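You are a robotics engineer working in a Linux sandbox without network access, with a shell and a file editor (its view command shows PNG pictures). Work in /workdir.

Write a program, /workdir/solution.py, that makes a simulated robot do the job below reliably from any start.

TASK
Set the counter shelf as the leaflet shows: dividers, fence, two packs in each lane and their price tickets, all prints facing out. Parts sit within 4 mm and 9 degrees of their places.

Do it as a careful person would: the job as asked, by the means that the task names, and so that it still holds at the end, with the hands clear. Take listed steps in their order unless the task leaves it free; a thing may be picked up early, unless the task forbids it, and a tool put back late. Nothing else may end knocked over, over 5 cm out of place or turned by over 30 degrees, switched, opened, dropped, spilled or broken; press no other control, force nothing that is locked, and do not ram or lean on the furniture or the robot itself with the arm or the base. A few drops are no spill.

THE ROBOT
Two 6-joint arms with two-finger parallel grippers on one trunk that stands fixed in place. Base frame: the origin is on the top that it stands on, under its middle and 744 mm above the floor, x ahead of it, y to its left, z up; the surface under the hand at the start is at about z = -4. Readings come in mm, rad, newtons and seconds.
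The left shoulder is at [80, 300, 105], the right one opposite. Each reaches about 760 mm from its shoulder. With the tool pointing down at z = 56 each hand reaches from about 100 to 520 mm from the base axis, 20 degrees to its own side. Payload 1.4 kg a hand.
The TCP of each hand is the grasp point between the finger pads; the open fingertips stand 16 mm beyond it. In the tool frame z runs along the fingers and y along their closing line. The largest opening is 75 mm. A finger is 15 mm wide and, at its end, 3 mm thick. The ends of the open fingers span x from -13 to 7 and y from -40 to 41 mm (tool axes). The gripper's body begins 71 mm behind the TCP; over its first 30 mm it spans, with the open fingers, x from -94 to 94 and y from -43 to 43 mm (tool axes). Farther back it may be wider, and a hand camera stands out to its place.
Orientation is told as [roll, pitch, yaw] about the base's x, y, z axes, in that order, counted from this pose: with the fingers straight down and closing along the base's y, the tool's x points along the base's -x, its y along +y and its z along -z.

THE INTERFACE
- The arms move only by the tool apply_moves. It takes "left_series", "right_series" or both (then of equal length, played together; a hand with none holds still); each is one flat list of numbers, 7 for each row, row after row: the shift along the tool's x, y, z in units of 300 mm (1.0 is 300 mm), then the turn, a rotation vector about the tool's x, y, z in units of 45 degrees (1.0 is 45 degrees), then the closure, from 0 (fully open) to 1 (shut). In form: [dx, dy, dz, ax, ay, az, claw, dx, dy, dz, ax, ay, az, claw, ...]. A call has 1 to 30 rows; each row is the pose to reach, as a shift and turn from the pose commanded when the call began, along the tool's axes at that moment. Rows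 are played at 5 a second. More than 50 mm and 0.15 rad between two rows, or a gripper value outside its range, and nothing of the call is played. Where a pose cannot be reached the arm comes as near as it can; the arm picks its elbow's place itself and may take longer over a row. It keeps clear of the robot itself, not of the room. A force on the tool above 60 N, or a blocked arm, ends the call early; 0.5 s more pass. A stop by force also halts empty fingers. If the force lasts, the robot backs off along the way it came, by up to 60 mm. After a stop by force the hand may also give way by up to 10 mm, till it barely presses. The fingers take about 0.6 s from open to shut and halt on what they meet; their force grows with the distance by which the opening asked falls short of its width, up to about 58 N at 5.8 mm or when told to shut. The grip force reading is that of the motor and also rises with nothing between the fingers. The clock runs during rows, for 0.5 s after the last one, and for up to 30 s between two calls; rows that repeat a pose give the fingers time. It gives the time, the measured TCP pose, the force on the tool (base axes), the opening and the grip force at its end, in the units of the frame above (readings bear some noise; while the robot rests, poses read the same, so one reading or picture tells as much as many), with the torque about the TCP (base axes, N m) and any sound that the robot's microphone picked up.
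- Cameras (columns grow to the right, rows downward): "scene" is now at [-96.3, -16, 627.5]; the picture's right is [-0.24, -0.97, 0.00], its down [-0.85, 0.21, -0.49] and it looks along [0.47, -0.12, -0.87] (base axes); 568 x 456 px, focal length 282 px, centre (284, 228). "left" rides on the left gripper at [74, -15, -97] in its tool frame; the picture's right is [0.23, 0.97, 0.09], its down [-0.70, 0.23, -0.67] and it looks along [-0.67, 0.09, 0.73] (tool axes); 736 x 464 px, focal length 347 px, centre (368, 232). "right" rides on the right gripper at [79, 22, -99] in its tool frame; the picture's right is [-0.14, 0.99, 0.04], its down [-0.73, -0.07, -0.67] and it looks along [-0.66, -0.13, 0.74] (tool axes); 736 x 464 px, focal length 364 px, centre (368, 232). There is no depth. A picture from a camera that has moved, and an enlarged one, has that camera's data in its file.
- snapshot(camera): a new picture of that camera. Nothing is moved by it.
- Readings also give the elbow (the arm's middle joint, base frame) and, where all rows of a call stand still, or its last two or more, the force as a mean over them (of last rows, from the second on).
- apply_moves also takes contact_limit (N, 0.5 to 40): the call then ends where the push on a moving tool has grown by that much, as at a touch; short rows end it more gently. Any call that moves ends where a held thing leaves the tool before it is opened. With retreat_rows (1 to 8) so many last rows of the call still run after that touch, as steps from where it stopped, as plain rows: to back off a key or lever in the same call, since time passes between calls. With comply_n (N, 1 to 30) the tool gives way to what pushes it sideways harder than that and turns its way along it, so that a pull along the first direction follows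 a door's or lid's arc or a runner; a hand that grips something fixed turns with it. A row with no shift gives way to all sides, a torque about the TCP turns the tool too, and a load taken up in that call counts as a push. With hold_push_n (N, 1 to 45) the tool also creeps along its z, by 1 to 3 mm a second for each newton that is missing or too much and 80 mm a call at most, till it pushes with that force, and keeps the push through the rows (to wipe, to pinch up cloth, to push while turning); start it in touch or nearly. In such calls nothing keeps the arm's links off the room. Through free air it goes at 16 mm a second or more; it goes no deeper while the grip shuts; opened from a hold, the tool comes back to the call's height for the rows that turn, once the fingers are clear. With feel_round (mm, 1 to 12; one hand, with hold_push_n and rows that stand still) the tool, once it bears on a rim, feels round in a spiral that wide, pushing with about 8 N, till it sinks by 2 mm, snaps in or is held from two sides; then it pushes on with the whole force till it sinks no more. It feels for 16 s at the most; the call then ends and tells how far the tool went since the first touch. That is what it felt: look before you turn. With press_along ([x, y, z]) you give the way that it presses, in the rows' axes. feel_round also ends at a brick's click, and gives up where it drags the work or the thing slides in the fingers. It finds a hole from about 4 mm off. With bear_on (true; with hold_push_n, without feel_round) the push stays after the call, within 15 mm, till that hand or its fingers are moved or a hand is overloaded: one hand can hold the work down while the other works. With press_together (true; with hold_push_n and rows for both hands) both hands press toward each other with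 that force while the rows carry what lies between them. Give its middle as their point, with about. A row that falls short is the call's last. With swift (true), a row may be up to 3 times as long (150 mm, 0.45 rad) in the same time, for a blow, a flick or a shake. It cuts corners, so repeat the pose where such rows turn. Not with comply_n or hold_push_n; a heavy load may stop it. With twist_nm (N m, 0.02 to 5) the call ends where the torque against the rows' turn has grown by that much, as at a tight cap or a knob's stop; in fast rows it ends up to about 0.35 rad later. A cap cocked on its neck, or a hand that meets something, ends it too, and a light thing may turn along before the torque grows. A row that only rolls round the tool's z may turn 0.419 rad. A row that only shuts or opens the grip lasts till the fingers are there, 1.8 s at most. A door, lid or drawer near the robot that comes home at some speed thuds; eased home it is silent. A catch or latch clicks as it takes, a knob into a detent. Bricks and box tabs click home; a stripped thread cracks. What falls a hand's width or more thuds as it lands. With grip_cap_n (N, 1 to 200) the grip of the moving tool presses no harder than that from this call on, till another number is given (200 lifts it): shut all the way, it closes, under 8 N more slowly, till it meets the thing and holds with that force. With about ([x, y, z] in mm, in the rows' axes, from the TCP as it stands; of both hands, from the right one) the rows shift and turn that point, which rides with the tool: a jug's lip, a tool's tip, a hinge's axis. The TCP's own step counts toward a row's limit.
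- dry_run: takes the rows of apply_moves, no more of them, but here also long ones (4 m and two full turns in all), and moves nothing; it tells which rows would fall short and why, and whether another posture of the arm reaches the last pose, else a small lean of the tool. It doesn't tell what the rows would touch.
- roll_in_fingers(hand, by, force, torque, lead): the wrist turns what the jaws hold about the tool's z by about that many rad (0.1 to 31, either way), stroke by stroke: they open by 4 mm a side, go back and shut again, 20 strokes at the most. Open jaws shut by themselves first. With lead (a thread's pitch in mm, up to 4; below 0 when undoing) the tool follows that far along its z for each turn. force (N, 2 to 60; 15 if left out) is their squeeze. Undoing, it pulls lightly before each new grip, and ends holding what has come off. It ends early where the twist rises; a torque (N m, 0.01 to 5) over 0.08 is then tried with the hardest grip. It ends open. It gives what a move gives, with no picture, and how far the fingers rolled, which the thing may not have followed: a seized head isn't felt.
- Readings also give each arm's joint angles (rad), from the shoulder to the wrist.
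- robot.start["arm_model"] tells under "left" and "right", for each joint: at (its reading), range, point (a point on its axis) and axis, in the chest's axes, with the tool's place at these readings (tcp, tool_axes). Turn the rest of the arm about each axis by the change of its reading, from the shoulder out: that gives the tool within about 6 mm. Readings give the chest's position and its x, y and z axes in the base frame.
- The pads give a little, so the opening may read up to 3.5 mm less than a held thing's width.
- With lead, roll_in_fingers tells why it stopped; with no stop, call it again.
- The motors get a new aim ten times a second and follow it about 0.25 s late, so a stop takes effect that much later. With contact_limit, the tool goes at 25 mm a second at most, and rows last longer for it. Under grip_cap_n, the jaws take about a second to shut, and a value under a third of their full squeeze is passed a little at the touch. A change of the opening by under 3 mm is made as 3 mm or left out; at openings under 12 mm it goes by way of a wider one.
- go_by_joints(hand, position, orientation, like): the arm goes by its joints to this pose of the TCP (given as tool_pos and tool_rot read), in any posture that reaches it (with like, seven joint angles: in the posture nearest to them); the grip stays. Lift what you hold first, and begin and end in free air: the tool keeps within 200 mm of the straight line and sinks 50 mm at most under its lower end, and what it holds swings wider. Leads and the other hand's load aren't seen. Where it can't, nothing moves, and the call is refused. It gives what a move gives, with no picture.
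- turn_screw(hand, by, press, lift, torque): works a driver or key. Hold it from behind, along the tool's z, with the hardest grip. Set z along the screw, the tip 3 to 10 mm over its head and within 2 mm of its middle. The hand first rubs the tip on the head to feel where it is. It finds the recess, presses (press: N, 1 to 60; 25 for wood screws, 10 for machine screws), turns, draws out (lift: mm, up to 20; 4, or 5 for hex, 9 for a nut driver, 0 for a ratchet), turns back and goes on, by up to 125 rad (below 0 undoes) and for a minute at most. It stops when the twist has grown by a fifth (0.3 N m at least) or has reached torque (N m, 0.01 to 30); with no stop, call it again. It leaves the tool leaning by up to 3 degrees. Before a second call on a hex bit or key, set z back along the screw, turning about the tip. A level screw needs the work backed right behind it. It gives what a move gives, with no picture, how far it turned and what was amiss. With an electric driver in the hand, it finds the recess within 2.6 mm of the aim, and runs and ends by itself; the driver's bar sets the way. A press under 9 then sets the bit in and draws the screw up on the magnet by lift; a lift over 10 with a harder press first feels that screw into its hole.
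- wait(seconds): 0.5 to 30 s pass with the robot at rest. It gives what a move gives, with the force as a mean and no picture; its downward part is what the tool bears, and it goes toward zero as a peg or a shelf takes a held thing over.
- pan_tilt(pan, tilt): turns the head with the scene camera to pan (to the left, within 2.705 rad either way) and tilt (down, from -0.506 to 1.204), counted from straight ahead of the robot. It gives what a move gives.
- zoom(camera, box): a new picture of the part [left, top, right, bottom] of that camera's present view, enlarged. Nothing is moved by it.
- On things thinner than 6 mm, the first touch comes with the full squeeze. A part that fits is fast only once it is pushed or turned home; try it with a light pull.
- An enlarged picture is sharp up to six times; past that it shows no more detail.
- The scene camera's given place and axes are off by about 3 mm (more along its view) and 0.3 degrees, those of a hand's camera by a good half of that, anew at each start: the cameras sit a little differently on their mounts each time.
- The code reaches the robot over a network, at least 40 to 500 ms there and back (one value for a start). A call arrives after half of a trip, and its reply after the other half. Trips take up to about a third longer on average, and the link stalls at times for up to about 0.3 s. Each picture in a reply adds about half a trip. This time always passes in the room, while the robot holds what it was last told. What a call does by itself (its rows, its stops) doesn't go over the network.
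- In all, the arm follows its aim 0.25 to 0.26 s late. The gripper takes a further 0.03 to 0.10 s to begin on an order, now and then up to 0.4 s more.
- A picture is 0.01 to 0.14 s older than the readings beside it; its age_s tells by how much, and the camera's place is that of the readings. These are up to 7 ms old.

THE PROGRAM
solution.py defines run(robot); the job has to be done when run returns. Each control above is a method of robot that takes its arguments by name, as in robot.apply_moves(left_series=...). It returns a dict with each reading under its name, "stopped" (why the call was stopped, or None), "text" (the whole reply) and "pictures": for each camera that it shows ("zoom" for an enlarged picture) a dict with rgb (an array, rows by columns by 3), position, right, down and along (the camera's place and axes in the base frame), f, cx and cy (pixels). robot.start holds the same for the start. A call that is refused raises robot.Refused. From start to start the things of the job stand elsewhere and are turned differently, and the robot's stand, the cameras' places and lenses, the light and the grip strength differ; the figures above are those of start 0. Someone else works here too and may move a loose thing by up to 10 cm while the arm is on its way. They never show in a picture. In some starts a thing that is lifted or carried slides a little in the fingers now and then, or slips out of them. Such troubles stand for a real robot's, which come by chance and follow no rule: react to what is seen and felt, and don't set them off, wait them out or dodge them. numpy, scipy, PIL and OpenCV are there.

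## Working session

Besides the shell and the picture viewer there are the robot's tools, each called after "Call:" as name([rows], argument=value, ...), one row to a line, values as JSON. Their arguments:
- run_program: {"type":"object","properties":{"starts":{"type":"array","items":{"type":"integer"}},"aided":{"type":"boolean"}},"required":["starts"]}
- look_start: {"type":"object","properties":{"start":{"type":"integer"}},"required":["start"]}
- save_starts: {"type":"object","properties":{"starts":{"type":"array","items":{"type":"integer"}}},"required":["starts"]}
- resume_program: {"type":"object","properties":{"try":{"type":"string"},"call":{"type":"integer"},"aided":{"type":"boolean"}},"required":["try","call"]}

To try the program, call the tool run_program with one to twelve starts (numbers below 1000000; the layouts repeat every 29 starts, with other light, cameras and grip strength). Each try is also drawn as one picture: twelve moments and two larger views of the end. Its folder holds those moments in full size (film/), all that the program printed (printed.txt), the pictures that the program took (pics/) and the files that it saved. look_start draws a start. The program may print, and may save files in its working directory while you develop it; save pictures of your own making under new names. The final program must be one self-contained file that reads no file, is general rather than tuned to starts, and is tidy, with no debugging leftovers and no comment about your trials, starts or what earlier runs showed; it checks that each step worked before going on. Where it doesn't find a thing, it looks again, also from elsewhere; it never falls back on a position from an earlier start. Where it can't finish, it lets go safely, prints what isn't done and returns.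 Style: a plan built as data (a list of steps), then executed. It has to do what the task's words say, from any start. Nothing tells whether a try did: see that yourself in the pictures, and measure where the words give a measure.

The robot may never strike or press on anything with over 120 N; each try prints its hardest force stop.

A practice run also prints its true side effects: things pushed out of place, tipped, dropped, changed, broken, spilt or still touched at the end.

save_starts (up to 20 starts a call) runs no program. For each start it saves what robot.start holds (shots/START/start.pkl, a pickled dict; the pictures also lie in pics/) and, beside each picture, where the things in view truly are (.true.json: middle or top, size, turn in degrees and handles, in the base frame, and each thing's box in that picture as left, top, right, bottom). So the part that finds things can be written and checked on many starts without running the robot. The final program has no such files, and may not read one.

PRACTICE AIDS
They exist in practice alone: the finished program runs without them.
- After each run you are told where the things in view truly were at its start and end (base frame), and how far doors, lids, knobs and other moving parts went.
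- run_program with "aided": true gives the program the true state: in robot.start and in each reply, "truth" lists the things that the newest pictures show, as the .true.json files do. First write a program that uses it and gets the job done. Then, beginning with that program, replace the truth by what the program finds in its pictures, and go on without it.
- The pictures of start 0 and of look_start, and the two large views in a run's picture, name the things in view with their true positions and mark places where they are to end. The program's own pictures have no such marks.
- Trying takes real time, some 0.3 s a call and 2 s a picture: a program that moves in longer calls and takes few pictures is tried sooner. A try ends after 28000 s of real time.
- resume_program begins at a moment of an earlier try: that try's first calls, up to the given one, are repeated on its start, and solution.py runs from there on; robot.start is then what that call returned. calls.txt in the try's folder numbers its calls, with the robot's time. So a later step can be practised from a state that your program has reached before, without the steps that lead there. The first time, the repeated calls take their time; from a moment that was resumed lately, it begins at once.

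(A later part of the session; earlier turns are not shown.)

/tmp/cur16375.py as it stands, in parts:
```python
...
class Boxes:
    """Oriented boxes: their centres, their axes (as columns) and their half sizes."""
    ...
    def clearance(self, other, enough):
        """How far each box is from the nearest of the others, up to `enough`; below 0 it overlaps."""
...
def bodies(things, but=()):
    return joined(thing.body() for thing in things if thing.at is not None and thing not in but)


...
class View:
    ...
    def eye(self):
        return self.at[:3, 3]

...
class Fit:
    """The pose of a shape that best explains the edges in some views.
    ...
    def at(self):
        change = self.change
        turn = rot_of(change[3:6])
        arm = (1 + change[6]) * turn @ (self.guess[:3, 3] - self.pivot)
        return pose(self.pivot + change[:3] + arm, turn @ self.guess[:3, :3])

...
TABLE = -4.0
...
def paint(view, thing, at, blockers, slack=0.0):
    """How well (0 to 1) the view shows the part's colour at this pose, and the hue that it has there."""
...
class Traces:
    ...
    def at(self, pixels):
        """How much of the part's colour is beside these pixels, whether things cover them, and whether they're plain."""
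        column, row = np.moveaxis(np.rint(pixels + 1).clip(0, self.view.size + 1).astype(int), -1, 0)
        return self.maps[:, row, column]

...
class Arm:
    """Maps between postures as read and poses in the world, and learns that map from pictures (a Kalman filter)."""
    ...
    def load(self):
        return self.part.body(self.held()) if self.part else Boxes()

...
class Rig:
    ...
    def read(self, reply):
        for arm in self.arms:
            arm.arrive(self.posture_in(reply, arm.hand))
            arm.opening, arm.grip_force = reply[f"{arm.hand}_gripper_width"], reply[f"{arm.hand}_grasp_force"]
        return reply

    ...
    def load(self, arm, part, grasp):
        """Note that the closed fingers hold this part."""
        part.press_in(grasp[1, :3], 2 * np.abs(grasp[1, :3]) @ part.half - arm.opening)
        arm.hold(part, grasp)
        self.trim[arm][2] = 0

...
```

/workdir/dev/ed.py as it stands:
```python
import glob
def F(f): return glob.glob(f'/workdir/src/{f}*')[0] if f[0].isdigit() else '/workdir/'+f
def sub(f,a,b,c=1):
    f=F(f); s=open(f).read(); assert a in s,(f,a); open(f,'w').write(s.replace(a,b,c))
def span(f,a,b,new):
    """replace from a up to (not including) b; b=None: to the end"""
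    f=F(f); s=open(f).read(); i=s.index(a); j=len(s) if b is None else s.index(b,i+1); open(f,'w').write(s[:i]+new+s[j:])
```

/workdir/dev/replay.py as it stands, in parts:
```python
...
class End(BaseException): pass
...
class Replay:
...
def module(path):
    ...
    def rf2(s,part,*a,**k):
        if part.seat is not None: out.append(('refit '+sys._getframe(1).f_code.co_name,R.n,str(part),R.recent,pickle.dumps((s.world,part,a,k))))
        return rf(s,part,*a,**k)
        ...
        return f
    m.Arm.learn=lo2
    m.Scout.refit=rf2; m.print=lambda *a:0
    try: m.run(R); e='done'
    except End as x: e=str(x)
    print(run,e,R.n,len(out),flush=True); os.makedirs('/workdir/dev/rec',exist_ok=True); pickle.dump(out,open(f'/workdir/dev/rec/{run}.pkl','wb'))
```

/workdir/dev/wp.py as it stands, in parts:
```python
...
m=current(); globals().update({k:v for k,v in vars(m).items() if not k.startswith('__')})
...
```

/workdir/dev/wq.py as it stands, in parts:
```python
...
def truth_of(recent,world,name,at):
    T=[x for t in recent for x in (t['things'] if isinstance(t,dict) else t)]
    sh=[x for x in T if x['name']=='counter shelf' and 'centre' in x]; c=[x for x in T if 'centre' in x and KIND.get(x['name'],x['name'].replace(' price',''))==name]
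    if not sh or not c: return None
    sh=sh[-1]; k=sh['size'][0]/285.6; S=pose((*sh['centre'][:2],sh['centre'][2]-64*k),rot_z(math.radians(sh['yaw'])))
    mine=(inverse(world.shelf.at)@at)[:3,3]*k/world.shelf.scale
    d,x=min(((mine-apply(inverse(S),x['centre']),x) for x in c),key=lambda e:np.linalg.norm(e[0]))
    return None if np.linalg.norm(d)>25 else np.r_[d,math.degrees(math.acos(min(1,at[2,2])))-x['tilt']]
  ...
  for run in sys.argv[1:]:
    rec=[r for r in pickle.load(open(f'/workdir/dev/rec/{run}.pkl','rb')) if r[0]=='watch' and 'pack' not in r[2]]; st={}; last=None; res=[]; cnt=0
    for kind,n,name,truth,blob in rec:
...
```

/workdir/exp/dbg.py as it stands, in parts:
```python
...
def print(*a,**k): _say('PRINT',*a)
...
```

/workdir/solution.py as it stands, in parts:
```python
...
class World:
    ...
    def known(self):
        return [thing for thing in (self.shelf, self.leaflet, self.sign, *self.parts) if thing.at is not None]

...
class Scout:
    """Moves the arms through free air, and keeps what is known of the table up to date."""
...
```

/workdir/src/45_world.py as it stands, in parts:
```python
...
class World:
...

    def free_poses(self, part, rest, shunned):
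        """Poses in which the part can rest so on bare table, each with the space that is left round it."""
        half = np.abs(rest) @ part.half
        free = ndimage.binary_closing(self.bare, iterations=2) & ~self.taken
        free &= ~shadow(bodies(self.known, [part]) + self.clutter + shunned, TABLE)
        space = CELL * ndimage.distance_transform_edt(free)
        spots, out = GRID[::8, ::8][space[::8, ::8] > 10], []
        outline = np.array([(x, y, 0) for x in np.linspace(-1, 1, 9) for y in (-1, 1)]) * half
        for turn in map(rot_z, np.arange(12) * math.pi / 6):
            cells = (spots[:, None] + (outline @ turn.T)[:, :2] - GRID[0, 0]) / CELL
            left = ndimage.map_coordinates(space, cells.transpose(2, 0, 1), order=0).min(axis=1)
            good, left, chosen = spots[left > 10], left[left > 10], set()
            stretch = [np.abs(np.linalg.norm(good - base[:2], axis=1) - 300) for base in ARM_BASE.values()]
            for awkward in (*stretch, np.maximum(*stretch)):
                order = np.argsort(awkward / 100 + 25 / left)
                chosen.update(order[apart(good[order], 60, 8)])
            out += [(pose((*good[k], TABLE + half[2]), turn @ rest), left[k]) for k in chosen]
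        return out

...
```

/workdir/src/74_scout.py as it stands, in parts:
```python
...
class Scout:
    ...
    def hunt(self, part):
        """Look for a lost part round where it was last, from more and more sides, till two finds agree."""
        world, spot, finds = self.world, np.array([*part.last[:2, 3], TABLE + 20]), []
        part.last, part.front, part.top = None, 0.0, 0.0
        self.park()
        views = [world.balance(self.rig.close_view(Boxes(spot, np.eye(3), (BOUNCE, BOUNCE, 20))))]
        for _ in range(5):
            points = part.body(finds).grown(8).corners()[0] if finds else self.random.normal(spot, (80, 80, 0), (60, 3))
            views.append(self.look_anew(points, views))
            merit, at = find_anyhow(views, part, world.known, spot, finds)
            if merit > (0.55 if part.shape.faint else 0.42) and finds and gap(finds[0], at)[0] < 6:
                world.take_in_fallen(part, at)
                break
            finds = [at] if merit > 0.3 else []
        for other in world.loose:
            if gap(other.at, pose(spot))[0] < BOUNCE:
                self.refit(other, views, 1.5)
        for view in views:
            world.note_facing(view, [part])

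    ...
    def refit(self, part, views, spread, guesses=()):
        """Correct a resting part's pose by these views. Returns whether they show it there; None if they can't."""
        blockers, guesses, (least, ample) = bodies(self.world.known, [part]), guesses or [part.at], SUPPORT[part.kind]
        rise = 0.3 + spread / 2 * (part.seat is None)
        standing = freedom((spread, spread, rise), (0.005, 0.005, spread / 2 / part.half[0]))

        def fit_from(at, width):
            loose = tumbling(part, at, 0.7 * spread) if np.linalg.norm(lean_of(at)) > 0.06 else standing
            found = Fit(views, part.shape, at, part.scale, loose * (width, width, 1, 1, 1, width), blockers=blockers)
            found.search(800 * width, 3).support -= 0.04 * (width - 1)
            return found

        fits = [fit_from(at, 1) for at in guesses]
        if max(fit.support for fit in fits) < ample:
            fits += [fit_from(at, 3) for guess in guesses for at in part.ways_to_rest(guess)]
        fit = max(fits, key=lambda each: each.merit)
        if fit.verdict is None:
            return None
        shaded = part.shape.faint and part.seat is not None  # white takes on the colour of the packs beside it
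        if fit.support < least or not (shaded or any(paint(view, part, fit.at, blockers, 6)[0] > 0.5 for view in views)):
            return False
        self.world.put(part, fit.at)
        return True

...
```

```bash
cd /workdir && cat src/50_arm.py src/60_plan.py
```

```text
# ---------------------------------------------------------------------------
# An arm, and where it truly is
# ---------------------------------------------------------------------------

# Expected errors: joint zeros (6), sag of shoulder and elbow (2), place (3), lean (2) and scale of the stand.
# Then shifts and turns: of the camera on its bracket, of the tool as it is just now, and of a held part.
ERROR_SPREAD = np.repeat([0.03, 0.006, 7.0, 0.004, 0.008, 1.3, 0.003, 1.8, 0.005, 0], [6, 2, 3, 2, 1, 3, 3, 3, 3, 6])
BRACKET, PASSING, SLIDE = slice(14, 20), slice(20, 26), slice(26, 32)
# How a part may have shifted and turned between the fingers, in the tool's axes.
SLIDING = np.r_[np.zeros(26), 1.0, 0.4, 1.0, 0.01, 0.02, 0.005]
# Where else to look for it: how far it may have dropped and swung.
SLIDE_DROPS, SLIDE_SWINGS = (0, 5, 11, 17), (0, -0.12, 0.12, -0.24, 0.24)
# How far the tool may shift and turn all at once, as a joint falls through its play.
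BACKLASH = np.repeat([0, 2.0, 0.012, 0], [20, 3, 3, 6])


def nudge(change):
    return pose(change[:3], rot_of(change[3:]))


class Arm:
    """Maps between postures as read and poses in the world, and learns that map from pictures (a Kalman filter)."""

    def __init__(self, hand, mount, is_allowed):
        self.hand, self.mount, self.base = hand, mount, ARM_BASE[hand]
        self.is_allowed = is_allowed  # tells whether the robot lets an arm take a posture
        self.q = self.opening = self.grip_force = None
        self.part = self.grasp = None  # what the hand holds, and its pose in the tool's frame when it was taken
        self.forget()

    def forget(self):
        self.errors, self.covariance, self.sightings = 0 * ERROR_SPREAD, np.diag(ERROR_SPREAD ** 2), 0

    def arrive(self, q):
        """The farther the arm has gone, the less is left of the tool's passing error."""
        kept = np.ones_like(self.errors)
        kept[PASSING] = 0.96 * math.exp(-way_length([q if self.q is None else self.q, q]) / 600)
        self.q, self.errors = q, kept * self.errors
        self.covariance = np.outer(kept, kept) * self.covariance + np.diag((1 - kept ** 2) * ERROR_SPREAD ** 2)

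    def hold(self, part, grasp=None):
        self.part, self.grasp = part, grasp
        self.errors[SLIDE] = self.covariance[SLIDE] = self.covariance[:, SLIDE] = 0
        self.covariance += np.diag(0.8 * SLIDING) ** 2

    @staticmethod
    def bend(q, errors):
        upper, fore = math.sin(q[1]), math.sin(q[1] + q[2] - FOREARM_BEND)
        return errors[:6] + (0, errors[6] * (upper + 0.7 * fore), errors[7] * fore, 0, 0, 0)

    def tool(self, q=None, errors=None):
        q, errors = self.q if q is None else q, self.errors if errors is None else errors
        tool, lean, passing = forward(self.hand, q + self.bend(q, errors)), rot_of((*errors[11:13], 0)), errors[PASSING]
        position = self.base + errors[8:11] + passing[:3] + (1 + errors[13]) * lean @ (tool[:3, 3] - self.base)
        return pose(position, rot_of(passing[3:]) @ lean @ tool[:3, :3])

    def camera(self, q=None, errors=None):
        return self.tool(q, errors) @ self.mount @ nudge((self.errors if errors is None else errors)[BRACKET])

    def held(self, errors=None):
        """The held part's pose in the tool's frame."""
        return nudge((self.errors if errors is None else errors)[SLIDE]) @ self.grasp

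    def load(self):
        return self.part.body(self.held()) if self.part else Boxes()

    def reach(self, tool, margin=0.0):
        """The posture that brings the tool to this pose, or None."""
        errors, passing, lean = self.errors, self.errors[PASSING], rot_of((*self.errors[11:13], 0))
        position = self.base + lean.T @ (tool[:3, 3] - self.base - errors[8:11] - passing[:3]) / (1 + errors[13])
        bent = posture(self.hand, pose(position, lean.T @ rot_of(-passing[3:]) @ tool[:3, :3]), -0.2)
        if bent is None:
            return None
        q = bent - self.bend(bent - errors[:6], errors)
        return q if min((np.minimum(q, bent) - Q_LOW).min(), (Q_HIGH - np.maximum(q, bent)).min()) >= margin else None

    def reach_leaning(self, tool, pivot, most, margin=0.03):
        """As reach, but the tool may lean outward about the pivot, by as little as will do."""
        across = unit(np.cross(tool[:3, 3] - self.base, UP))
        for lean in np.arange(0, most + 1e-6, 0.025):
            q = self.reach(pose(pivot, rot_of(lean * across)) @ pose(-pivot) @ tool, margin)
            if q is not None:
                return q
        return None

    def rates(self, seems, pivot):
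        """How a pose that depends on the errors shifts, and turns about the pivot, with each of them."""
        undo, steps = inverse(seems(self.errors)), np.maximum(0.01 * ERROR_SPREAD, 1e-4)
        moves = np.array([seems(self.errors + step) @ undo for step in np.diag(steps)])
        return np.hstack([moves[:, :3] @ (*pivot, 1) - pivot, moves[:, (2, 0, 1), (1, 2, 0)]]).T / steps

    def doubt(self, q):
        """The variance of the TCP's place in this posture, as the hand's camera would judge it."""
        rates = self.rates(lambda errors: self.camera(q, errors), self.tool(q)[:3, 3])[:3]
        return np.trace(rates @ self.covariance @ rates.T)

    def learn(self, view, shape, scale, seems, noise, blockers):
        """Learn from a shape whose pose in the view is seems(errors). Returns the fit."""
        tcp = self.tool()[:3, 3]
        rates = self.rates(seems, tcp)
        gain = self.covariance @ rates.T
        spread = rates @ gain + np.diag(np.repeat([noise, noise / 350], 3) ** 2)
        loose = np.vstack([np.linalg.cholesky(spread), np.zeros(6)])
        fit = Fit([view], shape, seems(self.errors), scale, loose, tcp, blockers)
        if fit.search(5000 if self.sightings < 4 else 800).verdict:
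            information = fit.information[:6, :6]
            self.errors = self.errors + gain @ np.linalg.solve(spread, fit.change[:6])
            learnt = gain @ information @ np.linalg.solve(np.eye(6) + spread @ information, gain.T)
            self.covariance = self.covariance - (learnt + learnt.T) / 2
        return fit

    def locate(self, view, scenery, noise):
        """Learn from how the hand's view shows scenery whose places are known this well. Returns the verdict."""
        def seems(errors):
            return view.at @ inverse(self.camera(None, errors))

        errors, covariance, outcomes = self.errors, self.covariance, []
        for jolted in (False, True):
            self.errors, self.covariance = errors, covariance + np.diag(jolted * BACKLASH) ** 2
            fit = self.learn(view, scenery, 1.0, seems, noise, self.load().placed(self.tool()).grown(2.5))
            outcomes.append((fit.support - jolted * (0.03 + 5 / (fit.seen + 1)), self.errors, self.covariance, fit))
            if fit.support > 0.85:
                break
        _, self.errors, self.covariance, fit = max(outcomes, key=lambda each: each[0])
        view.move_to(self.camera())
        verdict = fit.verdict if fit.seen > 150 else None
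        self.sightings += bool(verdict)
        return verdict

    def watch_part(self, hand_view, scene_view, blockers):
        """Learn from how the views show the held part, which now and then slides far. Returns their verdicts."""
        def in_scene(errors):
            return self.tool(None, errors) @ self.held(errors)

        def in_hand(errors):
            return hand_view.at @ inverse(self.camera(None, errors)) @ in_scene(errors)

        errors, covariance, outcomes = self.errors, self.covariance, []
        down = -self.tool()[2, :3] * (1, 0, 1)
        for slid, drop, swing in ((False, 0, 0), *itertools.product([True], SLIDE_DROPS, SLIDE_SWINGS)):
            self.errors, self.covariance = errors.copy(), covariance + np.diag((2.5 if slid else 0.3) * SLIDING) ** 2
            self.errors[SLIDE] += (*drop * down, 0, swing, 0)
            fits = [self.learn(view, self.part.shape, self.part.scale, seems, noise, blockers)
                    for view, seems, noise in ((hand_view, in_hand, 0.3), (scene_view, in_scene, 0.6))]
            shown = sum(fit.support * fit.seen for fit in fits)
            support = (shown + 10 - 6 * slid) / (sum(fit.seen for fit in fits) + 20)
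            rarity = 0.02 * slid + 0.002 * np.linalg.norm((self.errors - errors)[SLIDE] / SLIDING[SLIDE])
            if not slid or shown > outcomes[0][1] + 4:
                outcomes.append((support - rarity, shown, self.errors, self.covariance, fits))
        *_, self.errors, self.covariance, fits = max(outcomes, key=lambda each: each[0])
        return [fit.verdict for fit in fits]


# ---------------------------------------------------------------------------
# Choosing grips and routes
# ---------------------------------------------------------------------------

PARKED = np.array([0, -0.6, 1.5, -0.2, 0, 0])
STRETCHED = np.array([0, 0.2, 0.8, -0.2, 0, 0])
READY = np.array([0, -0.45, 1.5, 1.2, 0, 0])
CARRYING = np.array([0, -0.12, 1.35, 1.45, 0, 0])
FINGERTIP = np.array([0.0, 0.0, 15.0])
# How deep the fingertips go down a part's faces, and how far off its middle.
GRIP_DEPTHS = {"pack": (22, 16), "divider": (20, 15), "fence": (16,), "ticket": (15, 12)}
GRIP_OFFSETS = {"pack": (0, 9, 22), "divider": (0, 14, 28), "fence": (15, 34), "ticket": (0, 10)}
GRIP_TILTS = np.radians((0, 10, 20, 28, 35, 41, 46, 52))
# How much wider than the part the open fingers stand, at the least and at the most.
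LEAST_PLAY, MOST_PLAY = 7.0, 18.0
# How high over its seat a part is clear of what guides it there.
ENTRY_HEIGHT = {"pack": 53.0, "divider": 35.0, "fence": 21.0, "ticket": 16.0}
# With the hand this clear of the robot's own body, there is no need to ask the robot.
SURELY_ALLOWED = 26.0


@dataclass(eq=False)
class Grip:
    tool: np.ndarray  # the tool's pose in the part's frame
    width: float
    cost: float

    def strain(self, part, rest):
        """How awkward the grip is when the part rests so on the table; infinite if the hand comes too low."""
        height = np.abs(rest[2]) @ part.half
        tool = pose(UP * height, rest) @ self.tool
        if (tool[2, 2] > -0.55 or apply(tool, FINGERTIP)[2] < 2 * height - 34
                or gripper_body(self.width).placed(tool).corners()[..., 2].min() < 3):
            return math.inf
        return 6 * (1 + tool[2, 2]) ** 2


def grips_on(part, rest):
    """The grips from above on a part that rests so."""
    half, out = np.abs(rest) @ part.half, []
    for closing, flip, tilt, offset, depth in itertools.product(
            np.flatnonzero(half[:2] < (32 if part.kind == "pack" else 3)), (-1, 1), {*GRIP_TILTS, *-GRIP_TILTS},
            {side * offset for offset in GRIP_OFFSETS[part.kind] for side in (-1, 1)}, GRIP_DEPTHS[part.kind]):
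        y, along = flip * np.eye(3)[closing], np.eye(3)[1 - closing]
        z = along * math.sin(tilt) - UP * math.cos(tilt)
        tip = along * (offset + 7 * math.sin(tilt)) + UP * (half[2] - depth)
        tool = pose(rotation=rest.T) @ pose(tip - FINGERTIP[2] * z, np.column_stack([np.cross(y, z), y, z]))
        cost = 1.5 * tilt ** 2 + abs(offset) / 30 + (GRIP_DEPTHS[part.kind][0] - depth) / 8
        cost += sum(gap(tool, failed.tool)[1] < 0.3 for failed in part.failed_grips)
        if abs(offset) < half[1 - closing] - 8 and part.body(inverse(tool)).clearance(PALM, 4)[0] > 3:
            out.append(Grip(tool, 2 * half[closing], cost))
    return out


class Site:
    """A pose in which a part rests, with the shifts to its entry and to where it hovers clear of its neighbours."""

    def __init__(self, world, part, at, slant=0.0):
        self.at, self.seat = at, world.seat_of(at)
        self.slant = pose(rotation=rot_x(slant))  # how the hand leans across the part as it takes it
        self.slotted = self.seat is not None and part.kind != "pack"
        self.upper = at[:3, :3] @ rest_of(at)[2]  # the way that its uppermost face looks
        self.level = max(part.body(at).corners()[0] @ self.upper)
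        self.foot = np.array([*at[:2, 3], part.body(at).corners()[..., 2].min()])
        self.entry = UP * (17.0 if self.seat is None else ENTRY_HEIGHT[part.kind]) * part.scale
        guides, astray = bodies((world.shelf, *world.seated), [part]), [(-6, -10, 0), (6, -10, 0)] @ world.shelf.at[:3, :3].T
        while self.seat is not None and part.body([shifted(at, self.entry + by) for by in astray]).clearance(guides, 2).min() < 2:
            self.entry += 3 * UP
        ways = np.array([(aside * math.cos(turn), aside * math.sin(turn), up) for up in (8, 22, 40)
                         for aside in (0, 12, 24) for turn in np.arange(8) * math.pi / 4 + yaw_of(at)])
        others = bodies(world.known, [part]) + world.clutter + POLE.grown(8) + joined(map(stand_body, HANDS))
        start, half, end = (part.body([shifted(at, self.entry + share * way) for way in ways]).clearance(others, 18)
                            for share in (0, 0.5, 1))
        merit = end + 3 * np.minimum(half - start, 0) - 0.12 * ways[:, 2] - 0.25 * np.hypot(*ways[:, :2].T)
        self.hover = self.entry + ways[merit.argmax()]

    def way_out(self, grip, beyond=20.0):
        """The shift that takes the fingertips so far beyond the part."""
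        return self.upper * (self.level + beyond - apply(self.at @ grip.tool, FINGERTIP) @ self.upper)

    def postures(self, arm, grip, margin=0.05, lean=0.0):
        """The postures at rest, with the fingers clear of the part, at the entry and hovering; or None."""
        tool, out = self.at @ grip.tool @ self.slant, []
        for shift, pivot in ((0 * UP, self.foot), (self.way_out(grip), apply(tool, FINGERTIP)),
                             (self.entry, self.foot), (self.hover, self.foot)):
            out.append(arm.reach_leaning(shifted(tool, shift), pivot + shift, lean + shift[2] / 260, margin))
            if out[-1] is None:
                return None
        return np.array(out)


class Room:
    """The room that one arm has among the things, the walls and the rest of the robot."""

    def __init__(self, world, arm, but=()):
        self.arm, other = arm, HANDS[arm.hand == "left"]
        self.things = bodies(world.known, but)
        self.fixed = self.things + world.clutter + world.walls + boxes([(-150, 1000), (-1500, 1500), (-60, TABLE)])
        self.pillars = (POLE + joined(map(pillar_body, HANDS))).placed(pose(arm.errors[8:11]))
        self.robot = POLE.grown(13) + stand_body(other) + arm_body(other, PARKED)

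    def gaps(self, postures, opening, load=Boxes()):
        """For each posture, by how much the load, the fingers, the hand, the links and the robot itself are clear."""
        arm, count = self.arm, len(postures)
        gripper, fingers = gripper_body(opening, arm.mount[:3, 3]), 2 * len(FINGER)
        near = (gripper + load).placed([arm.tool(q) for q in postures])
        near = near.clearance(self.fixed + self.pillars, 60).reshape(count, -1)
        links = arm_body(arm.hand, [q + arm.bend(q, arm.errors) for q in postures]).placed(pose(arm.errors[8:11]))
        links = links.clearance(self.fixed + self.robot, 70).reshape(count, -1)
        own = []
        for q, row in zip(postures, near):
            joints, _, tool = chain(arm.hand, q)
            rest = stand_body(arm.hand) + arm_body(arm.hand, q)[:4] + self.robot
            spaces = (gripper + load).placed(tool).clearance(rest, 40)
            body, camera, held = np.split(spaces, [len(gripper) - 2, len(gripper)])
            row[len(gripper):] = np.minimum(row[len(gripper):], held + 5)
            own.append(min(body.min() + 6, camera.min() + 16, (joints[4] - arm.base) @ rot_z(q[0])[:, 0] - 30))
        return np.column_stack([near[:, len(gripper):].min(axis=1, initial=60), near[:, :fingers].min(axis=1),
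                                near[:, fingers:len(gripper)].min(axis=1) - 3, links[:, 2:].min(axis=1) - 15, own])

    def site_cost(self, part, grip, site):
        """How awkward it is to have the part at this site in this grip; infinite if it can't be done."""
        postures, shut = site.postures(self.arm, grip), fingers_body(max(0, grip.width - 4))
        if postures is None or shut.placed(site.at @ grip.tool).clearance(self.things, 1).min() < 0:
            return math.inf
        gaps = self.gaps(postures, grip.width + LEAST_PLAY, part.body(inverse(grip.tool)))
        gaps[:3, 0] = 60
        least = gaps.min(axis=0)
        if least.min() < 0 or not all(self.arm.is_allowed(self.arm, q) for q in postures[gaps[:, 4] < SURELY_ALLOWED]):
            return math.inf
        outline, eye = part.shape.rows[::12, :3] * part.scale, (grip.tool @ self.arm.mount)[:3, 3]
        hidden = np.mean([self.things.hide(apply(site.at, eye) + shift, apply(site.at, outline) + shift).any(axis=1)
                          for shift in (0 * UP, site.entry)])
        to_limits = np.minimum(postures[0] - Q_LOW, Q_HIGH - postures[0])
        tight = np.concatenate([1 - least / (10, 5, 14, 40, 42), 1 - to_limits / 0.25]).clip(0)
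        stretch = (np.linalg.norm(site.at[:2, 3] - self.arm.base[:2]) - 330) / 250
        straight = max(0.0, 0.9 - postures[0, 2]) / 0.3
        return float(2 * tight @ tight + 3 * hidden ** 2 + stretch ** 2 + (1 + 2 * site.slotted) * straight ** 2)

    def exits(self, q):
        """The posture itself, and postures in which the tool has risen from there."""
        tool = self.arm.tool(q)
        shifts = [tool[:3, :3] @ aside * (1, 1, 0) + UP * up for up in (45, 110)
                  for aside in ((0, 0, 0), (40, 0, 0), (-40, 0, 0), (0, 40, 0), (0, -40, 0))]
        risen = [self.arm.reach_leaning(shifted(tool, shift), tool[:3, 3] + shift, 0.6) for shift in shifts]
        swung = [q - by * np.array(joints) for by in (0.25, 0.5) for joints in ((0, 1, 0, 0, 0, 0), (0, 0, 1.4, 0, 0, 0))]
        return [q, *(each for each in risen + swung if each is not None and np.all(each > Q_LOW + 0.05))]

    def route(self, start, goal, opening, load=Boxes(), margin=24.0):
        """Postures that lead from start to goal clear of everything, or None. Near its ends the way may be narrow."""
        margins = (margin,) * 4 + (SURELY_ALLOWED + 6,)
        ends = self.gaps([start, goal], opening, load)

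        @cache
        def clear(a, b, share):
            path = np.linspace(a, b, 2 + int(way_length([a, b]) / 25))
            for some in (path[first::4] for first in (2, 0, 1, 3) if first < len(path)):
                wanted = np.minimum(*(gaps + 0.06 * (np.abs(some - end) @ LEVERS)[:, None]
                                      for gaps, end in zip(ends, (start, goal)))).clip(max=margins)
                if np.any(self.gaps(some, opening, load) < wanted - (1 - share) * np.maximum(wanted, 6)):
                    return False
            return True

        ways = []
        for a, b in itertools.product(self.exits(start), self.exits(goal)):
            ways += [[start, a, *(np.r_[end[0], via[1:5], end[5]] for via in vias for end in (a, b)), b, goal]
                     for vias in ((), (CARRYING,), (READY,), (PARKED,))]
        for share, way in itertools.product((0.85, 0.45), sorted(ways, key=way_length)):
            legs = [(tuple(a), tuple(b)) for a, b in zip(way, way[1:])]
            if all(clear(*leg, share) for leg in (legs[0], legs[-1], *legs[1:-1])):
                return way
        return None


@dataclass(eq=False)
class Move:
    """A part to be taken in a grip at one site and left at another. A part that is held has no source."""
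    arm: Arm
    part: Thing
    grip: Grip
    source: Site
    target: Site
    cost: float

    def present_hold(self, world):
        return [(0.0, Room(world, self.arm), Grip(inverse(self.arm.held()), self.grip.width, 0.0), None)]

    def has_routes(self, world):
        arm, grip = self.arm, self.grip
        take, put = (site.postures(arm, grip) if site else [arm.q] * 4 for site in (self.source, self.target))
        return (Room(world, arm, [self.part]).route(take[3], put[3], grip.width, self.part.body(inverse(grip.tool)))
                and Room(world, arm).route(arm.q, take[1], grip.width + LEAST_PLAY))


def best_of_each_sort(options, part, rest):
    """Of (cost, room, grip, site), the best for each arm, site and rough turn of the tool, if the part is to rest so."""
    sorts = {}
    weighed = [(option[0] + option[2].strain(part, rest), option) for option in options if option[0] < math.inf]
    for weight, option in sorted(weighed, key=lambda each: each[0]):
        _, room, grip, site = option
        if weight < math.inf:
            sorts.setdefault((room, site, *np.sign(grip.tool[:3, 1:3].round(2)).ravel()), option)
    return list(sorts.values())


def relay_moves(world, part, takes, puts, rest=UPRIGHT, shunned=Boxes()):
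    """Moves to a free spot of the table, where the part rests so that it can be taken in a grip of `puts`."""
    takes, puts, guesses = best_of_each_sort(takes, part, rest), best_of_each_sort(puts, part, rest), []

    def rough(option, at):
        cost, room, grip, _ = option
        q = room.arm.reach(at @ grip.tool, 0.2)
        stretch = np.linalg.norm(at[:2, 3] - room.arm.base[:2]) - 330
        return math.inf if q is None else cost + grip.cost + (stretch / 250) ** 2 + 0.1 * q[5] ** 2

    for at, space in world.free_poses(part, rest, shunned) if takes and puts else ():
        pair = [min(((rough(option, at), option) for option in options), key=lambda each: each[0])
                for options in (takes, puts)]
        guesses.append((pair[0][0] + pair[1][0] + 12 / space, at, pair[0][1], pair[1][1]))
    moves = []
    for guess, at, take, put in sorted(guesses, key=lambda each: each[0])[:60]:
        if guess < math.inf and len(moves) < 8:
            site = Site(world, part, at)
            cost = guess + sum(room.site_cost(part, grip, site) for _, room, grip, _ in (take, put))
            if cost < math.inf:
                moves.append(Move(take[1].arm, part, take[2], take[3], site, cost + (1.5 if part.kind == "pack" else 5)))
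    return moves


def first_of(moves):
    return next(filter(None, moves), None)


def best_move(world, moves):
    moves = sorted(moves, key=lambda each: each.cost)[:6]
    return first_of(move for move in moves if move.cost < math.inf and move.has_routes(world))


def ways_to_hold(world, arms, part, site):
    """Each grip of each arm on the part at this site, as (cost, room, grip, site)."""
    return [(room.site_cost(part, grip, site), room, grip, site)
            for room in [Room(world, arm, [part]) for arm in arms] for grip in grips_on(part, rest_of(site.at))]


def ways_to_take(world, arms, part):
    """The ways to hold a part where it is. If all are cramped, the hand may also slant a little."""
    ways = ways_to_hold(world, arms, part, Site(world, part, part.at))
    for slant in (-0.06, 0.06) if min(way[0] for way in ways) > 2.5 else ():
        ways += [(cost + 0.3, *rest) for cost, *rest in ways_to_hold(world, arms, part, Site(world, part, part.at, slant))]
    return ways


def choose_move(world, arms, parts, seat, begun=None):
    """The best move that brings one of these parts to its seat in the shelf, or to a spot on the way there.

    With a move that is begun, the part stays in its grip.
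    """
    moves, options = [], []
    for part in parts:
        targets = [Site(world, part, world.shelf.at @ seat @ turn) for turn in part.likenesses]
        takes = begun.present_hold(world) if begun else ways_to_take(world, arms, part)
        moves += [Move(room.arm, part, grip, source, target, cost + grip.cost + room.site_cost(part, grip, target))
                  for cost, room, grip, source in takes if cost < math.inf for target in targets]
        options.append((part, takes, targets))
    direct = best_move(world, moves)
    if direct and (begun or direct.cost < 3.5):
        return direct
    relay = best_move(world, [move for part, takes, targets in options for move in relay_moves(
        world, part, takes, [put for target in targets for put in ways_to_hold(world, arms, part, target)])])
    return min(filter(None, (direct, relay)), key=lambda each: each.cost, default=None)


def choose_rolling_move(world, arms, part):
    """A move that stands a fallen part up, or else leaves it where it can be given a quarter turn; or None."""
    if rest_of(part.at) is UPRIGHT:
        return None
    takes, rooms = ways_to_take(world, arms, part), [Room(world, arm, [part]) for arm in arms]

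    def moves(rest, onward):
        puts = [(grip.cost + grip.strain(part, onward), room, grip, None) for grip in grips_on(part, rest) for room in rooms]
        return relay_moves(world, part, takes, puts, rest)

    return first_of(best_move(world, [move for rest in rests for move in moves(rest, onward)])
                    for rests, onward in (([UPRIGHT], UPRIGHT), (LYING, UPRIGHT), ([UPSIDE_DOWN], LYING[0])))


def choose_clearing_move(world, arms, part):
    """A move that takes a pack away from beside the part, or None."""
    packs = [each for each in world.loose if each.kind == "pack" and each is not part and gap(each.at, part.at)[0] < 150]
    for pack in sorted(packs, key=lambda each: gap(each.at, part.at)[0]):
        takes = ways_to_take(world, arms, pack)
        move = best_move(world, relay_moves(world, pack, takes, takes, shunned=boxes([(-130, 130)] * 3).placed(part.at)))
        if move:
            return move
    return None


def choose_way_aside(world, part, takes):
    """The best move that leaves a part on the table, upright if it can be."""
    return first_of(best_move(world, relay_moves(world, part, takes, takes, rest)) for rest in RESTS)


def choose_next_move(world, arms, parts, seat):
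    """A move toward having one of these parts at the seat. Whatever is amiss there is dealt with first."""
    place = parts[0].body(world.shelf.at @ seat)
    for other in world.seated:
        if other.body().clearance(place, 1)[0] < -3:
            if other not in parts:
                return choose_way_aside(world, other, ways_to_take(world, arms, other))
            parts = [other]
    groups = [group for group in ([part for part in parts if part.seat is not None], parts) if group]
    return (first_of(choose_move(world, arms, group, seat) for group in groups)
            or first_of(choose(world, arms, part) for choose in (choose_rolling_move, choose_clearing_move) for part in parts))
```

```bash
cd /workdir && cat src/70_rig.py
```

```text
# ---------------------------------------------------------------------------
# Driving the robot
# ---------------------------------------------------------------------------

# How far friction lets each joint trail its aim. Shaking the aim by this much brings the joint onto it.
FRICTION = np.array([4, 18, -14, 11, 12, 10]) / 1000
# How far each joint gives under a torque, in rad for each N mm.
COMPLIANCE = 1e-3 / np.array([80, 80, 80, 25, 25, 25])
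# The lift, in N, that an arm needs with each kind of part in its hand.
LIFT = {None: 0.3, "pack": 1.2, "divider": 0.5, "fence": 0.7, "ticket": 0.4}
# By how much a squeezed carton widens again when it is let go.
SPRING_BACK = 1.3


class Setback(Exception):
    """Something went otherwise than planned; the job takes stock and tries again."""


class Rig:
    """The robot's controls, in terms of postures and views."""

    def __init__(self, robot):
        self.robot, self.pictures = robot, robot.start["pictures"]
        mounts = [inverse(forward(hand, self.posture_in(robot.start, hand))) @ camera_pose(self.pictures[hand])
                  for hand in HANDS]
        self.arms = [Arm(hand, mount, self.is_allowed) for hand, mount in zip(HANDS, mounts)]
        self.read(robot.start)
        self.aim = {arm: arm.q for arm in self.arms}
        self.trim = {arm: np.zeros(3) for arm in self.arms}  # a learnt shift in x and y, and a further lift in N
        self.closure = dict.fromkeys(self.arms, 0.0)
        self.adrift = set(self.arms)  # the arms whose aims are only roughly known

    @staticmethod
    def posture_in(reply, hand):
        j, side = reply[f"{hand}_joint angles"], 1 if hand == "left" else -1
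        return np.array([-side * j[0], j[1], j[3], j[4], side * (j[5] - math.pi / 2), side * j[6]])

    def read(self, reply):
        for arm in self.arms:
            arm.arrive(self.posture_in(reply, arm.hand))
            arm.opening, arm.grip_force = reply[f"{arm.hand}_gripper_width"], reply[f"{arm.hand}_grasp_force"]
        return reply

    def wake(self, arm):
        """Raise an arm from where it starts, and park it."""
        self.pin(arm, arm.q - (0, 0.12, 0, 0, 0, 0))
        q = self.aim[arm]
        self.travel(arm, [q, np.array([q[0], q[1] - 0.4, 1.25, 1.3, 0, q[5]]), PARKED])

    def pin(self, arm, q):
        """Go by the joints to a posture close by, so that the arm's aim is known exactly."""
        tool = forward(arm.hand, q)
        position, angles = tool[:3, 3], Rotation.from_matrix(tool[:3, :3] @ TOOL_DOWN).as_euler("xyz")
        with suppress(self.robot.Refused):
            self.read(self.robot.go_by_joints(hand=arm.hand, position=position.tolist(), orientation=angles.tolist()))
            self.aim[arm] = q
            self.adrift.discard(arm)

    def series(self, arm, postures):
        rows, undo = [], inverse(forward(arm.hand, self.aim[arm]))
        for q in postures:
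            step = undo @ forward(arm.hand, q)
            rows += [*step[:3, 3] / 300, *vector_of(step[:3, :3]) * 4 / math.pi, self.closure[arm]]
        return {f"{arm.hand}_series": list(map(float, rows))}

    def is_allowed(self, arm, q):
        corners = self.aim[arm], READY, np.r_[q[0], 0.25, 1.6, 1.1, q[4:]], q
        way = [each for a, b in zip(corners, corners[1:]) for each in np.linspace(a, b, 4)[1:]]
        way += [q - FRICTION / 2, q + FRICTION / 2]
        with suppress(self.robot.Refused):
            return "short" not in self.robot.dry_run(**self.series(arm, way))["text"]
        return False

    def play(self, arm, postures, **options):
        for first in range(0, len(postures), 30):
            some = postures[first:first + 30]
            try:
                reply = self.read(self.robot.apply_moves(**self.series(arm, some), **options))
            except self.robot.Refused as refusal:
                raise Setback(f"a move was refused: {refusal}") from refusal
            ends_short = f" {len(some)} (row" in reply["text"] or way_length([arm.q, some[-1]]) > 15
            trouble = reply["stopped"] or ("out of reach" in reply["text"] and ends_short and "it fell short")
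            self.aim[arm] = some[-1]
            if trouble:
                self.aim, self.adrift = {each: each.q for each in self.arms}, set(self.arms)
                raise Setback(f"the {arm.hand} arm: {trouble}")

    def trimmed(self, arm, q):
        """The aim that brings the arm to this posture in spite of its sag."""
        rates, (x, y, lift) = jacobian(arm.hand, q), self.trim[arm]
        shift = np.linalg.lstsq(rates, [x, y, 0, 0, 0, 0], rcond=None)[0].clip(-0.04, 0.04)
        return (q + shift + COMPLIANCE * rates[2] * (lift + LIFT[arm.part and arm.part.kind])).clip(Q_LOW, Q_HIGH)

    def follow(self, arm, postures):
        self.play(arm, [self.trimmed(arm, q) for q in postures])

    def travel(self, arm, corners):
        if arm in self.adrift or np.abs(self.trim[arm][:2]).max() > 2.5:
            self.trim[arm] *= 0
            self.pin(arm, self.trimmed(arm, arm.q))
        corners = [self.aim[arm], *corners[1:]]
        self.follow(arm, [q for a, b in zip(corners, corners[1:]) for q in steps_between(arm.hand, a, b)])

    def glide(self, arm, postures):
        """Go slowly through these postures, shaking off the joints' friction. Returns how far off the last it rests."""
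        strengths = np.r_[np.ones(len(postures)), np.linspace(1.5, 0.45, 8), 0]
        shakes = np.outer(strengths * (-1.0) ** np.arange(len(strengths)), FRICTION)
        self.follow(arm, [*postures, *[postures[-1]] * 9] + shakes)
        return (arm.tool() - arm.tool(postures[-1]))[:3, 3]

    def settle(self, arm, postures):
        """Glide through free air, and learn from how far off the arm came to rest."""
        off = self.glide(arm, postures)
        if np.any(np.abs(off) > (8, 8, 18)):
            self.trim[arm] *= 0
            self.adrift.add(arm)
            raise Setback(f"something holds the {arm.hand} arm back")
        steady = 0.8 * off - 0.5 * off.clip((-1, -1, -2), (1, 1, 2))
        give = COMPLIANCE @ jacobian(arm.hand, arm.q)[2] ** 2
        self.trim[arm] = (self.trim[arm] - steady / (1, 1, give)).clip((-5, -5, -1), (5, 5, 4))

    def load(self, arm, part, grasp):
        """Note that the closed fingers hold this part."""
        part.press_in(grasp[1, :3], 2 * np.abs(grasp[1, :3]) @ part.half - arm.opening)
        arm.hold(part, grasp)
        self.trim[arm][2] = 0

    def unload(self, arm):
        arm.part.press_in(arm.grasp[1, :3], -SPRING_BACK)
        arm.hold(None)
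        self.trim[arm][2] = 0

    def open_to(self, arm, opening, force):
        self.closure[arm] = 1 - min(opening / FULL_OPENING, 1.0)
        self.play(arm, [self.aim[arm]] * 3, grip_cap_n=force)

    def body(self):
        """The robot as it stands now."""
        return POLE + joined(stand_body(arm.hand) + arm_body(arm.hand, arm.q + arm.bend(arm.q, arm.errors)).grown(5)
                             + gripper_body(arm.opening, arm.mount[:3, 3]).placed(arm.tool()).grown(2)
                             for arm in self.arms)

    def hand_view(self, arm):
        picture = self.robot.snapshot(camera=arm.hand)["pictures"][arm.hand]
        fingers = fingers_body(arm.opening).placed(arm.tool()).grown(1.5)
        return View(picture, arm.camera(), fingers + POLE + joined(
            stand_body(each.hand) + arm_body(each.hand, each.q)[:3] for each in self.arms))

    def zoom(self, corner, share):
        size = np.array(self.pictures["scene"]["rgb"].shape[1::-1])
        box = np.r_[corner * size, (corner + share) * size]
        return self.robot.zoom(camera="scene", box=box.tolist())["pictures"]["zoom"]

    def close_view(self, body):
        """The scene camera's view, enlarged round these boxes."""
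        whole = View(self.pictures["scene"])
        places = whole.pixels(body.corners().reshape(-1, 3)) / whole.size
        share = np.clip(np.ptp(places, axis=0).max(), 1 / 6, 1)
        corner = ((places.min(axis=0) + places.max(axis=0) - share) / 2).clip(0, 1 - share)
        return View(self.zoom(corner, share), blockers=self.body())

    def overview(self):
        return View(self.robot.snapshot(camera="scene")["pictures"]["scene"], blockers=self.body())

    def sharp_overview(self):
        """The scene camera's whole view, pieced together from enlarged pictures."""
        tiles = [[self.zoom(np.array([column, row]) / 4, 0.25) for column in range(4)] for row in range(4)]
        pieced = {**tiles[0][0], "rgb": np.vstack([np.hstack([tile["rgb"] for tile in row]) for row in tiles])}
        return View(pieced, blockers=self.body())
```

```bash
cd /workdir && cat dev/wq.py | head -30; python - <<'E'
s=open('/workdir/dev/replay.py').read()
s=s.replace("if part.seat is not None: out.append","if part.seat is not None or part.kind!='pack': out.append")
s=s.replace("    m.Arm.learn=lo2\n","""    m.Arm.learn=lo2
    wa=m.work_at
    def wa2(w,step,*a):
        if os.environ.get('ONLY') and step.kind not in os.environ['ONLY']: raise End('enough')
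        return wa(w,step,*a)
    m.work_at=wa2
""").replace("/workdir/dev/rec/{run}.pkl","/workdir/dev/rec/{run}{os.environ.get(\"ONLY\",\"\")}.pkl")
open('/workdir/dev/replay.py','w').write(s)
E
time (ls -d runs/044_* runs/043_* | xargs -n1 basename | ONLY=divider xargs -P2 -n1 python dev/replay.py) 2>&1 | tail -30
```

```text
from wp import *
def truth_of(recent,world,name,at):
    T=[x for t in recent for x in (t['things'] if isinstance(t,dict) else t)]
    sh=[x for x in T if x['name']=='counter shelf' and 'centre' in x]; c=[x for x in T if 'centre' in x and KIND.get(x['name'],x['name'].replace(' price',''))==name]
    if not sh or not c: return None
    sh=sh[-1]; k=sh['size'][0]/285.6; S=pose((*sh['centre'][:2],sh['centre'][2]-64*k),rot_z(math.radians(sh['yaw'])))
    mine=(inverse(world.shelf.at)@at)[:3,3]*k/world.shelf.scale
    d,x=min(((mine-apply(inverse(S),x['centre']),x) for x in c),key=lambda e:np.linalg.norm(e[0]))
    return None if np.linalg.norm(d)>25 else np.r_[d,math.degrees(math.acos(min(1,at[2,2])))-x['tilt']]
CFG={'old':(1,.3,1,.003,.02,.003),'lean':(1,.4,1,.012,.02,.006),'fine':(1,.4,1,.012,.02,.006)}; FIN={'old':99,'lean':99,'fine':1.8}
if __name__=='__main__':
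  for run in sys.argv[1:]:
    rec=[r for r in pickle.load(open(f'/workdir/dev/rec/{run}.pkl','rb')) if r[0]=='watch' and 'pack' not in r[2]]; st={}; last=None; res=[]; cnt=0
    for kind,n,name,truth,blob in rec:
        arm,a,world=pickle.loads(blob); e0,c0=arm.errors,arm.covariance
        if last is None or not np.allclose(last,arm.grasp): st={}; cnt=0
        last=arm.grasp; cnt+=1
        if cnt>3: continue
        for key,cfg in CFG.items():
            m.SLIDING[26:]=cfg; m.FINEST=FIN[key]; e,c=st.get(key,(np.zeros(6),np.diag(.8*np.array(cfg))**2))
            arm.errors,arm.covariance=e0.copy(),c0.copy(); arm.errors[SLIDE]=e; arm.covariance[SLIDE]=0; arm.covariance[:,SLIDE]=0; arm.covariance[SLIDE,SLIDE]=c
            F=[]; ln=arm.learn
            def l2(*x): F.append(ln(*x)); return F[-1]
            arm.learn=l2; v=arm.watch_part(*a); del arm.learn
            st[key]=(arm.errors[SLIDE].copy(),arm.covariance[SLIDE,SLIDE].copy())
            res.append((run,n,name,cnt,key,st[key][0],st[key][0]-e,truth_of(truth,world,name,arm.tool()@arm.held()),[(f.support,f.seen) for f in F[:2]],v))
    pickle.dump(res,open(f'/tmp/wq_{run}.pkl','wb')); print(run,len(res),flush=True)
043_start51 enough 576 53
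043_start57 enough 589 65
043_start65 enough 244 27
043_start62 enough 786 148
043_start66 enough 690 37
043_start67 enough 434 32
043_start68 enough 329 28
043_start69 enough 626 37
043_start70 enough 264 29
043_start71 enough 178 34
043_start72 enough 840 28
043_start87 enough 247 27
044_start33 enough 368 29
044_start57 enough 518 37
044_start62 enough 357 28
044_start73 enough 426 27
044_start74 enough 173 25
044_start76 enough 241 25
044_start77 enough 473 31
044_start79 enough 487 26
044_start75 enough 447 38
044_start82 enough 304 33
044_start80 enough 520 31
044_start86 enough 484 40
real	9m29.156s
user	17m54.334s
sys	0m11.691s
```

```bash
cd /workdir && python - <<'E'
import sys; sys.path.insert(0,'dev')
from ed import *
sub('74','''        fit = max(fits, key=lambda each: each.merit)
        if fit.verdict is None:
            return None
        shaded = part.shape.faint and part.seat is not None  # white takes on the colour of the packs beside it
        if fit.support < least or not (shaded or any(paint(view, part, fit.at, blockers, 6)[0] > 0.5 for view in views)):
            return False
''','''        fit = max(fits, key=lambda each: each.merit - self.world.is_taken(part, each.at))
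        if fit.verdict is None:
            return None
        shaded = part.shape.faint and part.seat is not None  # white takes on the colour of the packs beside it
        coloured = shaded or any(paint(view, part, fit.at, blockers, 6)[0] > 0.5 for view in views)
        if fit.support < least or not coloured:
            return False
''')
sub('45','''    def free_poses(''','''    def is_taken(self, part, at):
        """Whether the middle of this pose lies in another part of the same kind."""
        fellows = bodies((other for other in self.parts if other.kind == part.kind), [part])
        return Boxes(at[:3, 3], np.eye(3), (0, 0, 0)).clearance(fellows, 6)[0] < 5

    def free_poses(''')
sub('74','''        world, spot, finds = self.world, np.array([*part.last[:2, 3], TABLE + 20]), []
''','''        world, last, finds = self.world, part.last, []
        spot = np.array([*last[:2, 3], TABLE + 20])
''')
sub('74','world.known, spot, finds)','world.known, spot, [last, *finds])')
E
cat > dev/rd.py <<'E'
from wq import *
class S(Scout):
    def __init__(s,w): s.world=w
np.set_printoptions(precision=1,suppress=True,linewidth=200)
for run in sys.argv[1:]:
    res=[]
    for kind,n,name,truth,blob in [r for r in pickle.load(open(f'/workdir/dev/rec/{run}divider.pkl','rb')) if r[0]=='refit find_again' and r[2]=='divider']:
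        world,part,a,k=pickle.loads(blob); F=[]; se=Fit.search; before=truth_of(truth,world,name,part.at)
        def s2(s,*x): F.append(s); return se(s,*x)
        Fit.search=s2; v=S(world).refit(part,*a,**k); Fit.search=se
        res.append((run,n,v,[(round(x.support,2),x.seen) for x in F],before,truth_of(truth,world,name,part.at)))
    pickle.dump(res,open(f'/tmp/rd_{run}.pkl','wb'))
E
cd dev; ls -d ../runs/044_* ../runs/043_* | xargs -n1 basename | xargs -P2 -n6 python rd.py; python - <<'E'
import pickle,glob,numpy as np
np.set_printoptions(precision=1,suppress=True,linewidth=200)
R=[r for f in sorted(glob.glob('/tmp/rd_*.pkl')) for r in pickle.load(open(f,'rb'))]
print(len(R),np.percentile([100*r[3][0][0] for r in R],[0,1,3,10,50]))
for r in R:
    if len(r[3])>1 or not r[2]: print(*r)
E
```

```text
242 [16. 35. 41. 53. 72.]
043_start65 207 True [(0.43, 85), (0.35, 85)] [ 0.2 -1.3 -0.4  0. ] [ 0.7 -2.2 -0.9  0. ]
043_start65 209 False [(0.16, 61), (0.07, 61)] [ 0.7 -2.2 -0.9  0. ] [ 0.7 -2.2 -0.9  0. ]
043_start65 210 True [(0.38, 102), (0.3, 102)] [ 0.7 -2.2 -0.9  0. ] [ 0.5 -1.8 -0.4  0. ]
043_start65 212 False [(0.19, 27), (0.11, 27)] [ 0.5 -1.8 -0.4  0. ] [ 0.5 -1.8 -0.4  0. ]
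043_start65 213 True [(0.47, 61), (0.41, 62)] [ 0.5 -1.8 -0.4  0. ] [ 0.6 -1.7 -0.2  0. ]
043_start69 538 True [(0.43, 108), (0.35, 106)] [-0.  -3.1 -0.4  0. ] [-0.  -3.7 -0.6  0. ]
043_start69 540 True [(0.48, 123), (0.38, 124)] [ 0.  -3.7 -0.6  0. ] [ 0.4 -3.6 -0.5  0. ]
043_start70 189 True [(0.41, 120), (0.36, 118)] [-1.  -1.2 -0.4  0. ] [-1.  -1.4 -0.5  0. ]
043_start70 230 True [(0.42, 105), (0.34, 105)] [-0.6 -1.  -0.4  0. ] [-0.7 -1.  -0.3  0. ]
043_start72 575 True [(0.48, 140), (0.4, 140)] [ 0.8 -1.2 -0.5  0. ] [ 2.1 -3.2 -0.7  0. ]
043_start72 577 True [(0.48, 111), (0.41, 110)] [ 1.9 -2.4 -1.1  0. ] [ 1.6 -2.2 -1.1  0. ]
043_start72 579 True [(0.38, 129), (0.4, 123)] [ 1.6 -2.2 -1.1  0. ] [ 0.7 -0.4 -1.   0. ]
043_start72 581 True [(0.46, 116), (0.37, 103)] [ 1.7 -2.1 -1.   0. ] [ 1.8 -2.  -0.9  0. ]
043_start72 794 True [(0.46, 108), (0.44, 104)] [ 1.4 -2.7 -0.9  0. ] [ 1.4 -2.7 -0.9  0. ]
044_start75 182 True [(0.33, 111), (0.13, 100)] [ 0.6 -3.2 -0.1  0. ] [ 1.2 -3.4  0.   0. ]
044_start75 184 True [(0.41, 113), (0.33, 113)] [ 1.2 -3.4  0.   0. ] [ 2.2 -3.4  0.   0. ]
044_start75 250 True [(0.38, 99), (0.83, 70)] [-0.8  0.9 -0.1  0. ] [-0.9  1.5  0.4  0. ]
044_start75 251 True [(0.38, 99), (0.62, 77)] [-0.8  0.9 -0.1  0. ] [-0.9  1.5  0.4  0. ]
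044_start76 198 True [(0.42, 87), (0.34, 87)] [-0.8 -0.1 -0.5  0.1] [-0.5  0.1 -0.2  0.1]
044_start86 315 True [(0.43, 98), (0.36, 97)] [-0.8 -0.8 -0.8  0. ] [-0.8 -0.6 -0.9  0. ]
```

```bash
cd /workdir/dev && cat > /tmp/h.py <<'E'
import sys; sys.path.insert(0,'/workdir/dev')
from replay import *
R=Replay('044_start75'); m=module(R.dir+'/solution.py'); fa=m.find_anyhow; hu=m.Scout.hunt; L=[]
def h2(s,p): L.append(p.last); hu(s,p); raise End()
def f2(views,part,known,spot,g):
    a=fa(views,part,known,spot,[L[0],*g]); print('with last',a[0],a[1][:3,3]); r=fa(views,part,known,spot,g); print('without',r[0],r[1].round(2), known[0].at.round(2)); return r
m.find_anyhow=f2; m.Scout.hunt=h2
try: m.run(R)
except End: pass
E
python /tmp/h.py
```

```text
Setback: the divider is not where it was.
with last 0.4941249848566513 [ 422.75544603 -222.00945461   67.58418353]
without 0.4941249848566513 [[-7.0000e-02 -1.0000e+00  3.0000e-02  4.2276e+02]
 [ 1.0000e+00 -7.0000e-02  2.0000e-02 -2.2201e+02]
 [-2.0000e-02  3.0000e-02  1.0000e+00  6.7580e+01]
 [ 0.0000e+00  0.0000e+00  0.0000e+00  1.0000e+00]] [[ 6.0000e-02  1.0000e+00  0.0000e+00  3.6221e+02]
 [-1.0000e+00  6.0000e-02  0.0000e+00 -3.1733e+02]
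 [ 0.0000e+00  0.0000e+00  1.0000e+00 -4.0000e+00]
 [ 0.0000e+00  0.0000e+00  0.0000e+00  1.0000e+00]]
with last 0.5859880605728947 [ 422.5044485  -218.77326136   67.24902515]
without 0.5859880605728947 [[-7.0000e-02 -1.0000e+00  2.0000e-02  4.2250e+02]
 [ 1.0000e+00 -7.0000e-02  1.0000e-02 -2.1877e+02]
 [-1.0000e-02  2.0000e-02  1.0000e+00  6.7250e+01]
 [ 0.0000e+00  0.0000e+00  0.0000e+00  1.0000e+00]] [[ 6.0000e-02  1.0000e+00  0.0000e+00  3.6221e+02]
 [-1.0000e+00  6.0000e-02  0.0000e+00 -3.1733e+02]
 [ 0.0000e+00  0.0000e+00  1.0000e+00 -4.0000e+00]
 [ 0.0000e+00  0.0000e+00  0.0000e+00  1.0000e+00]]
```

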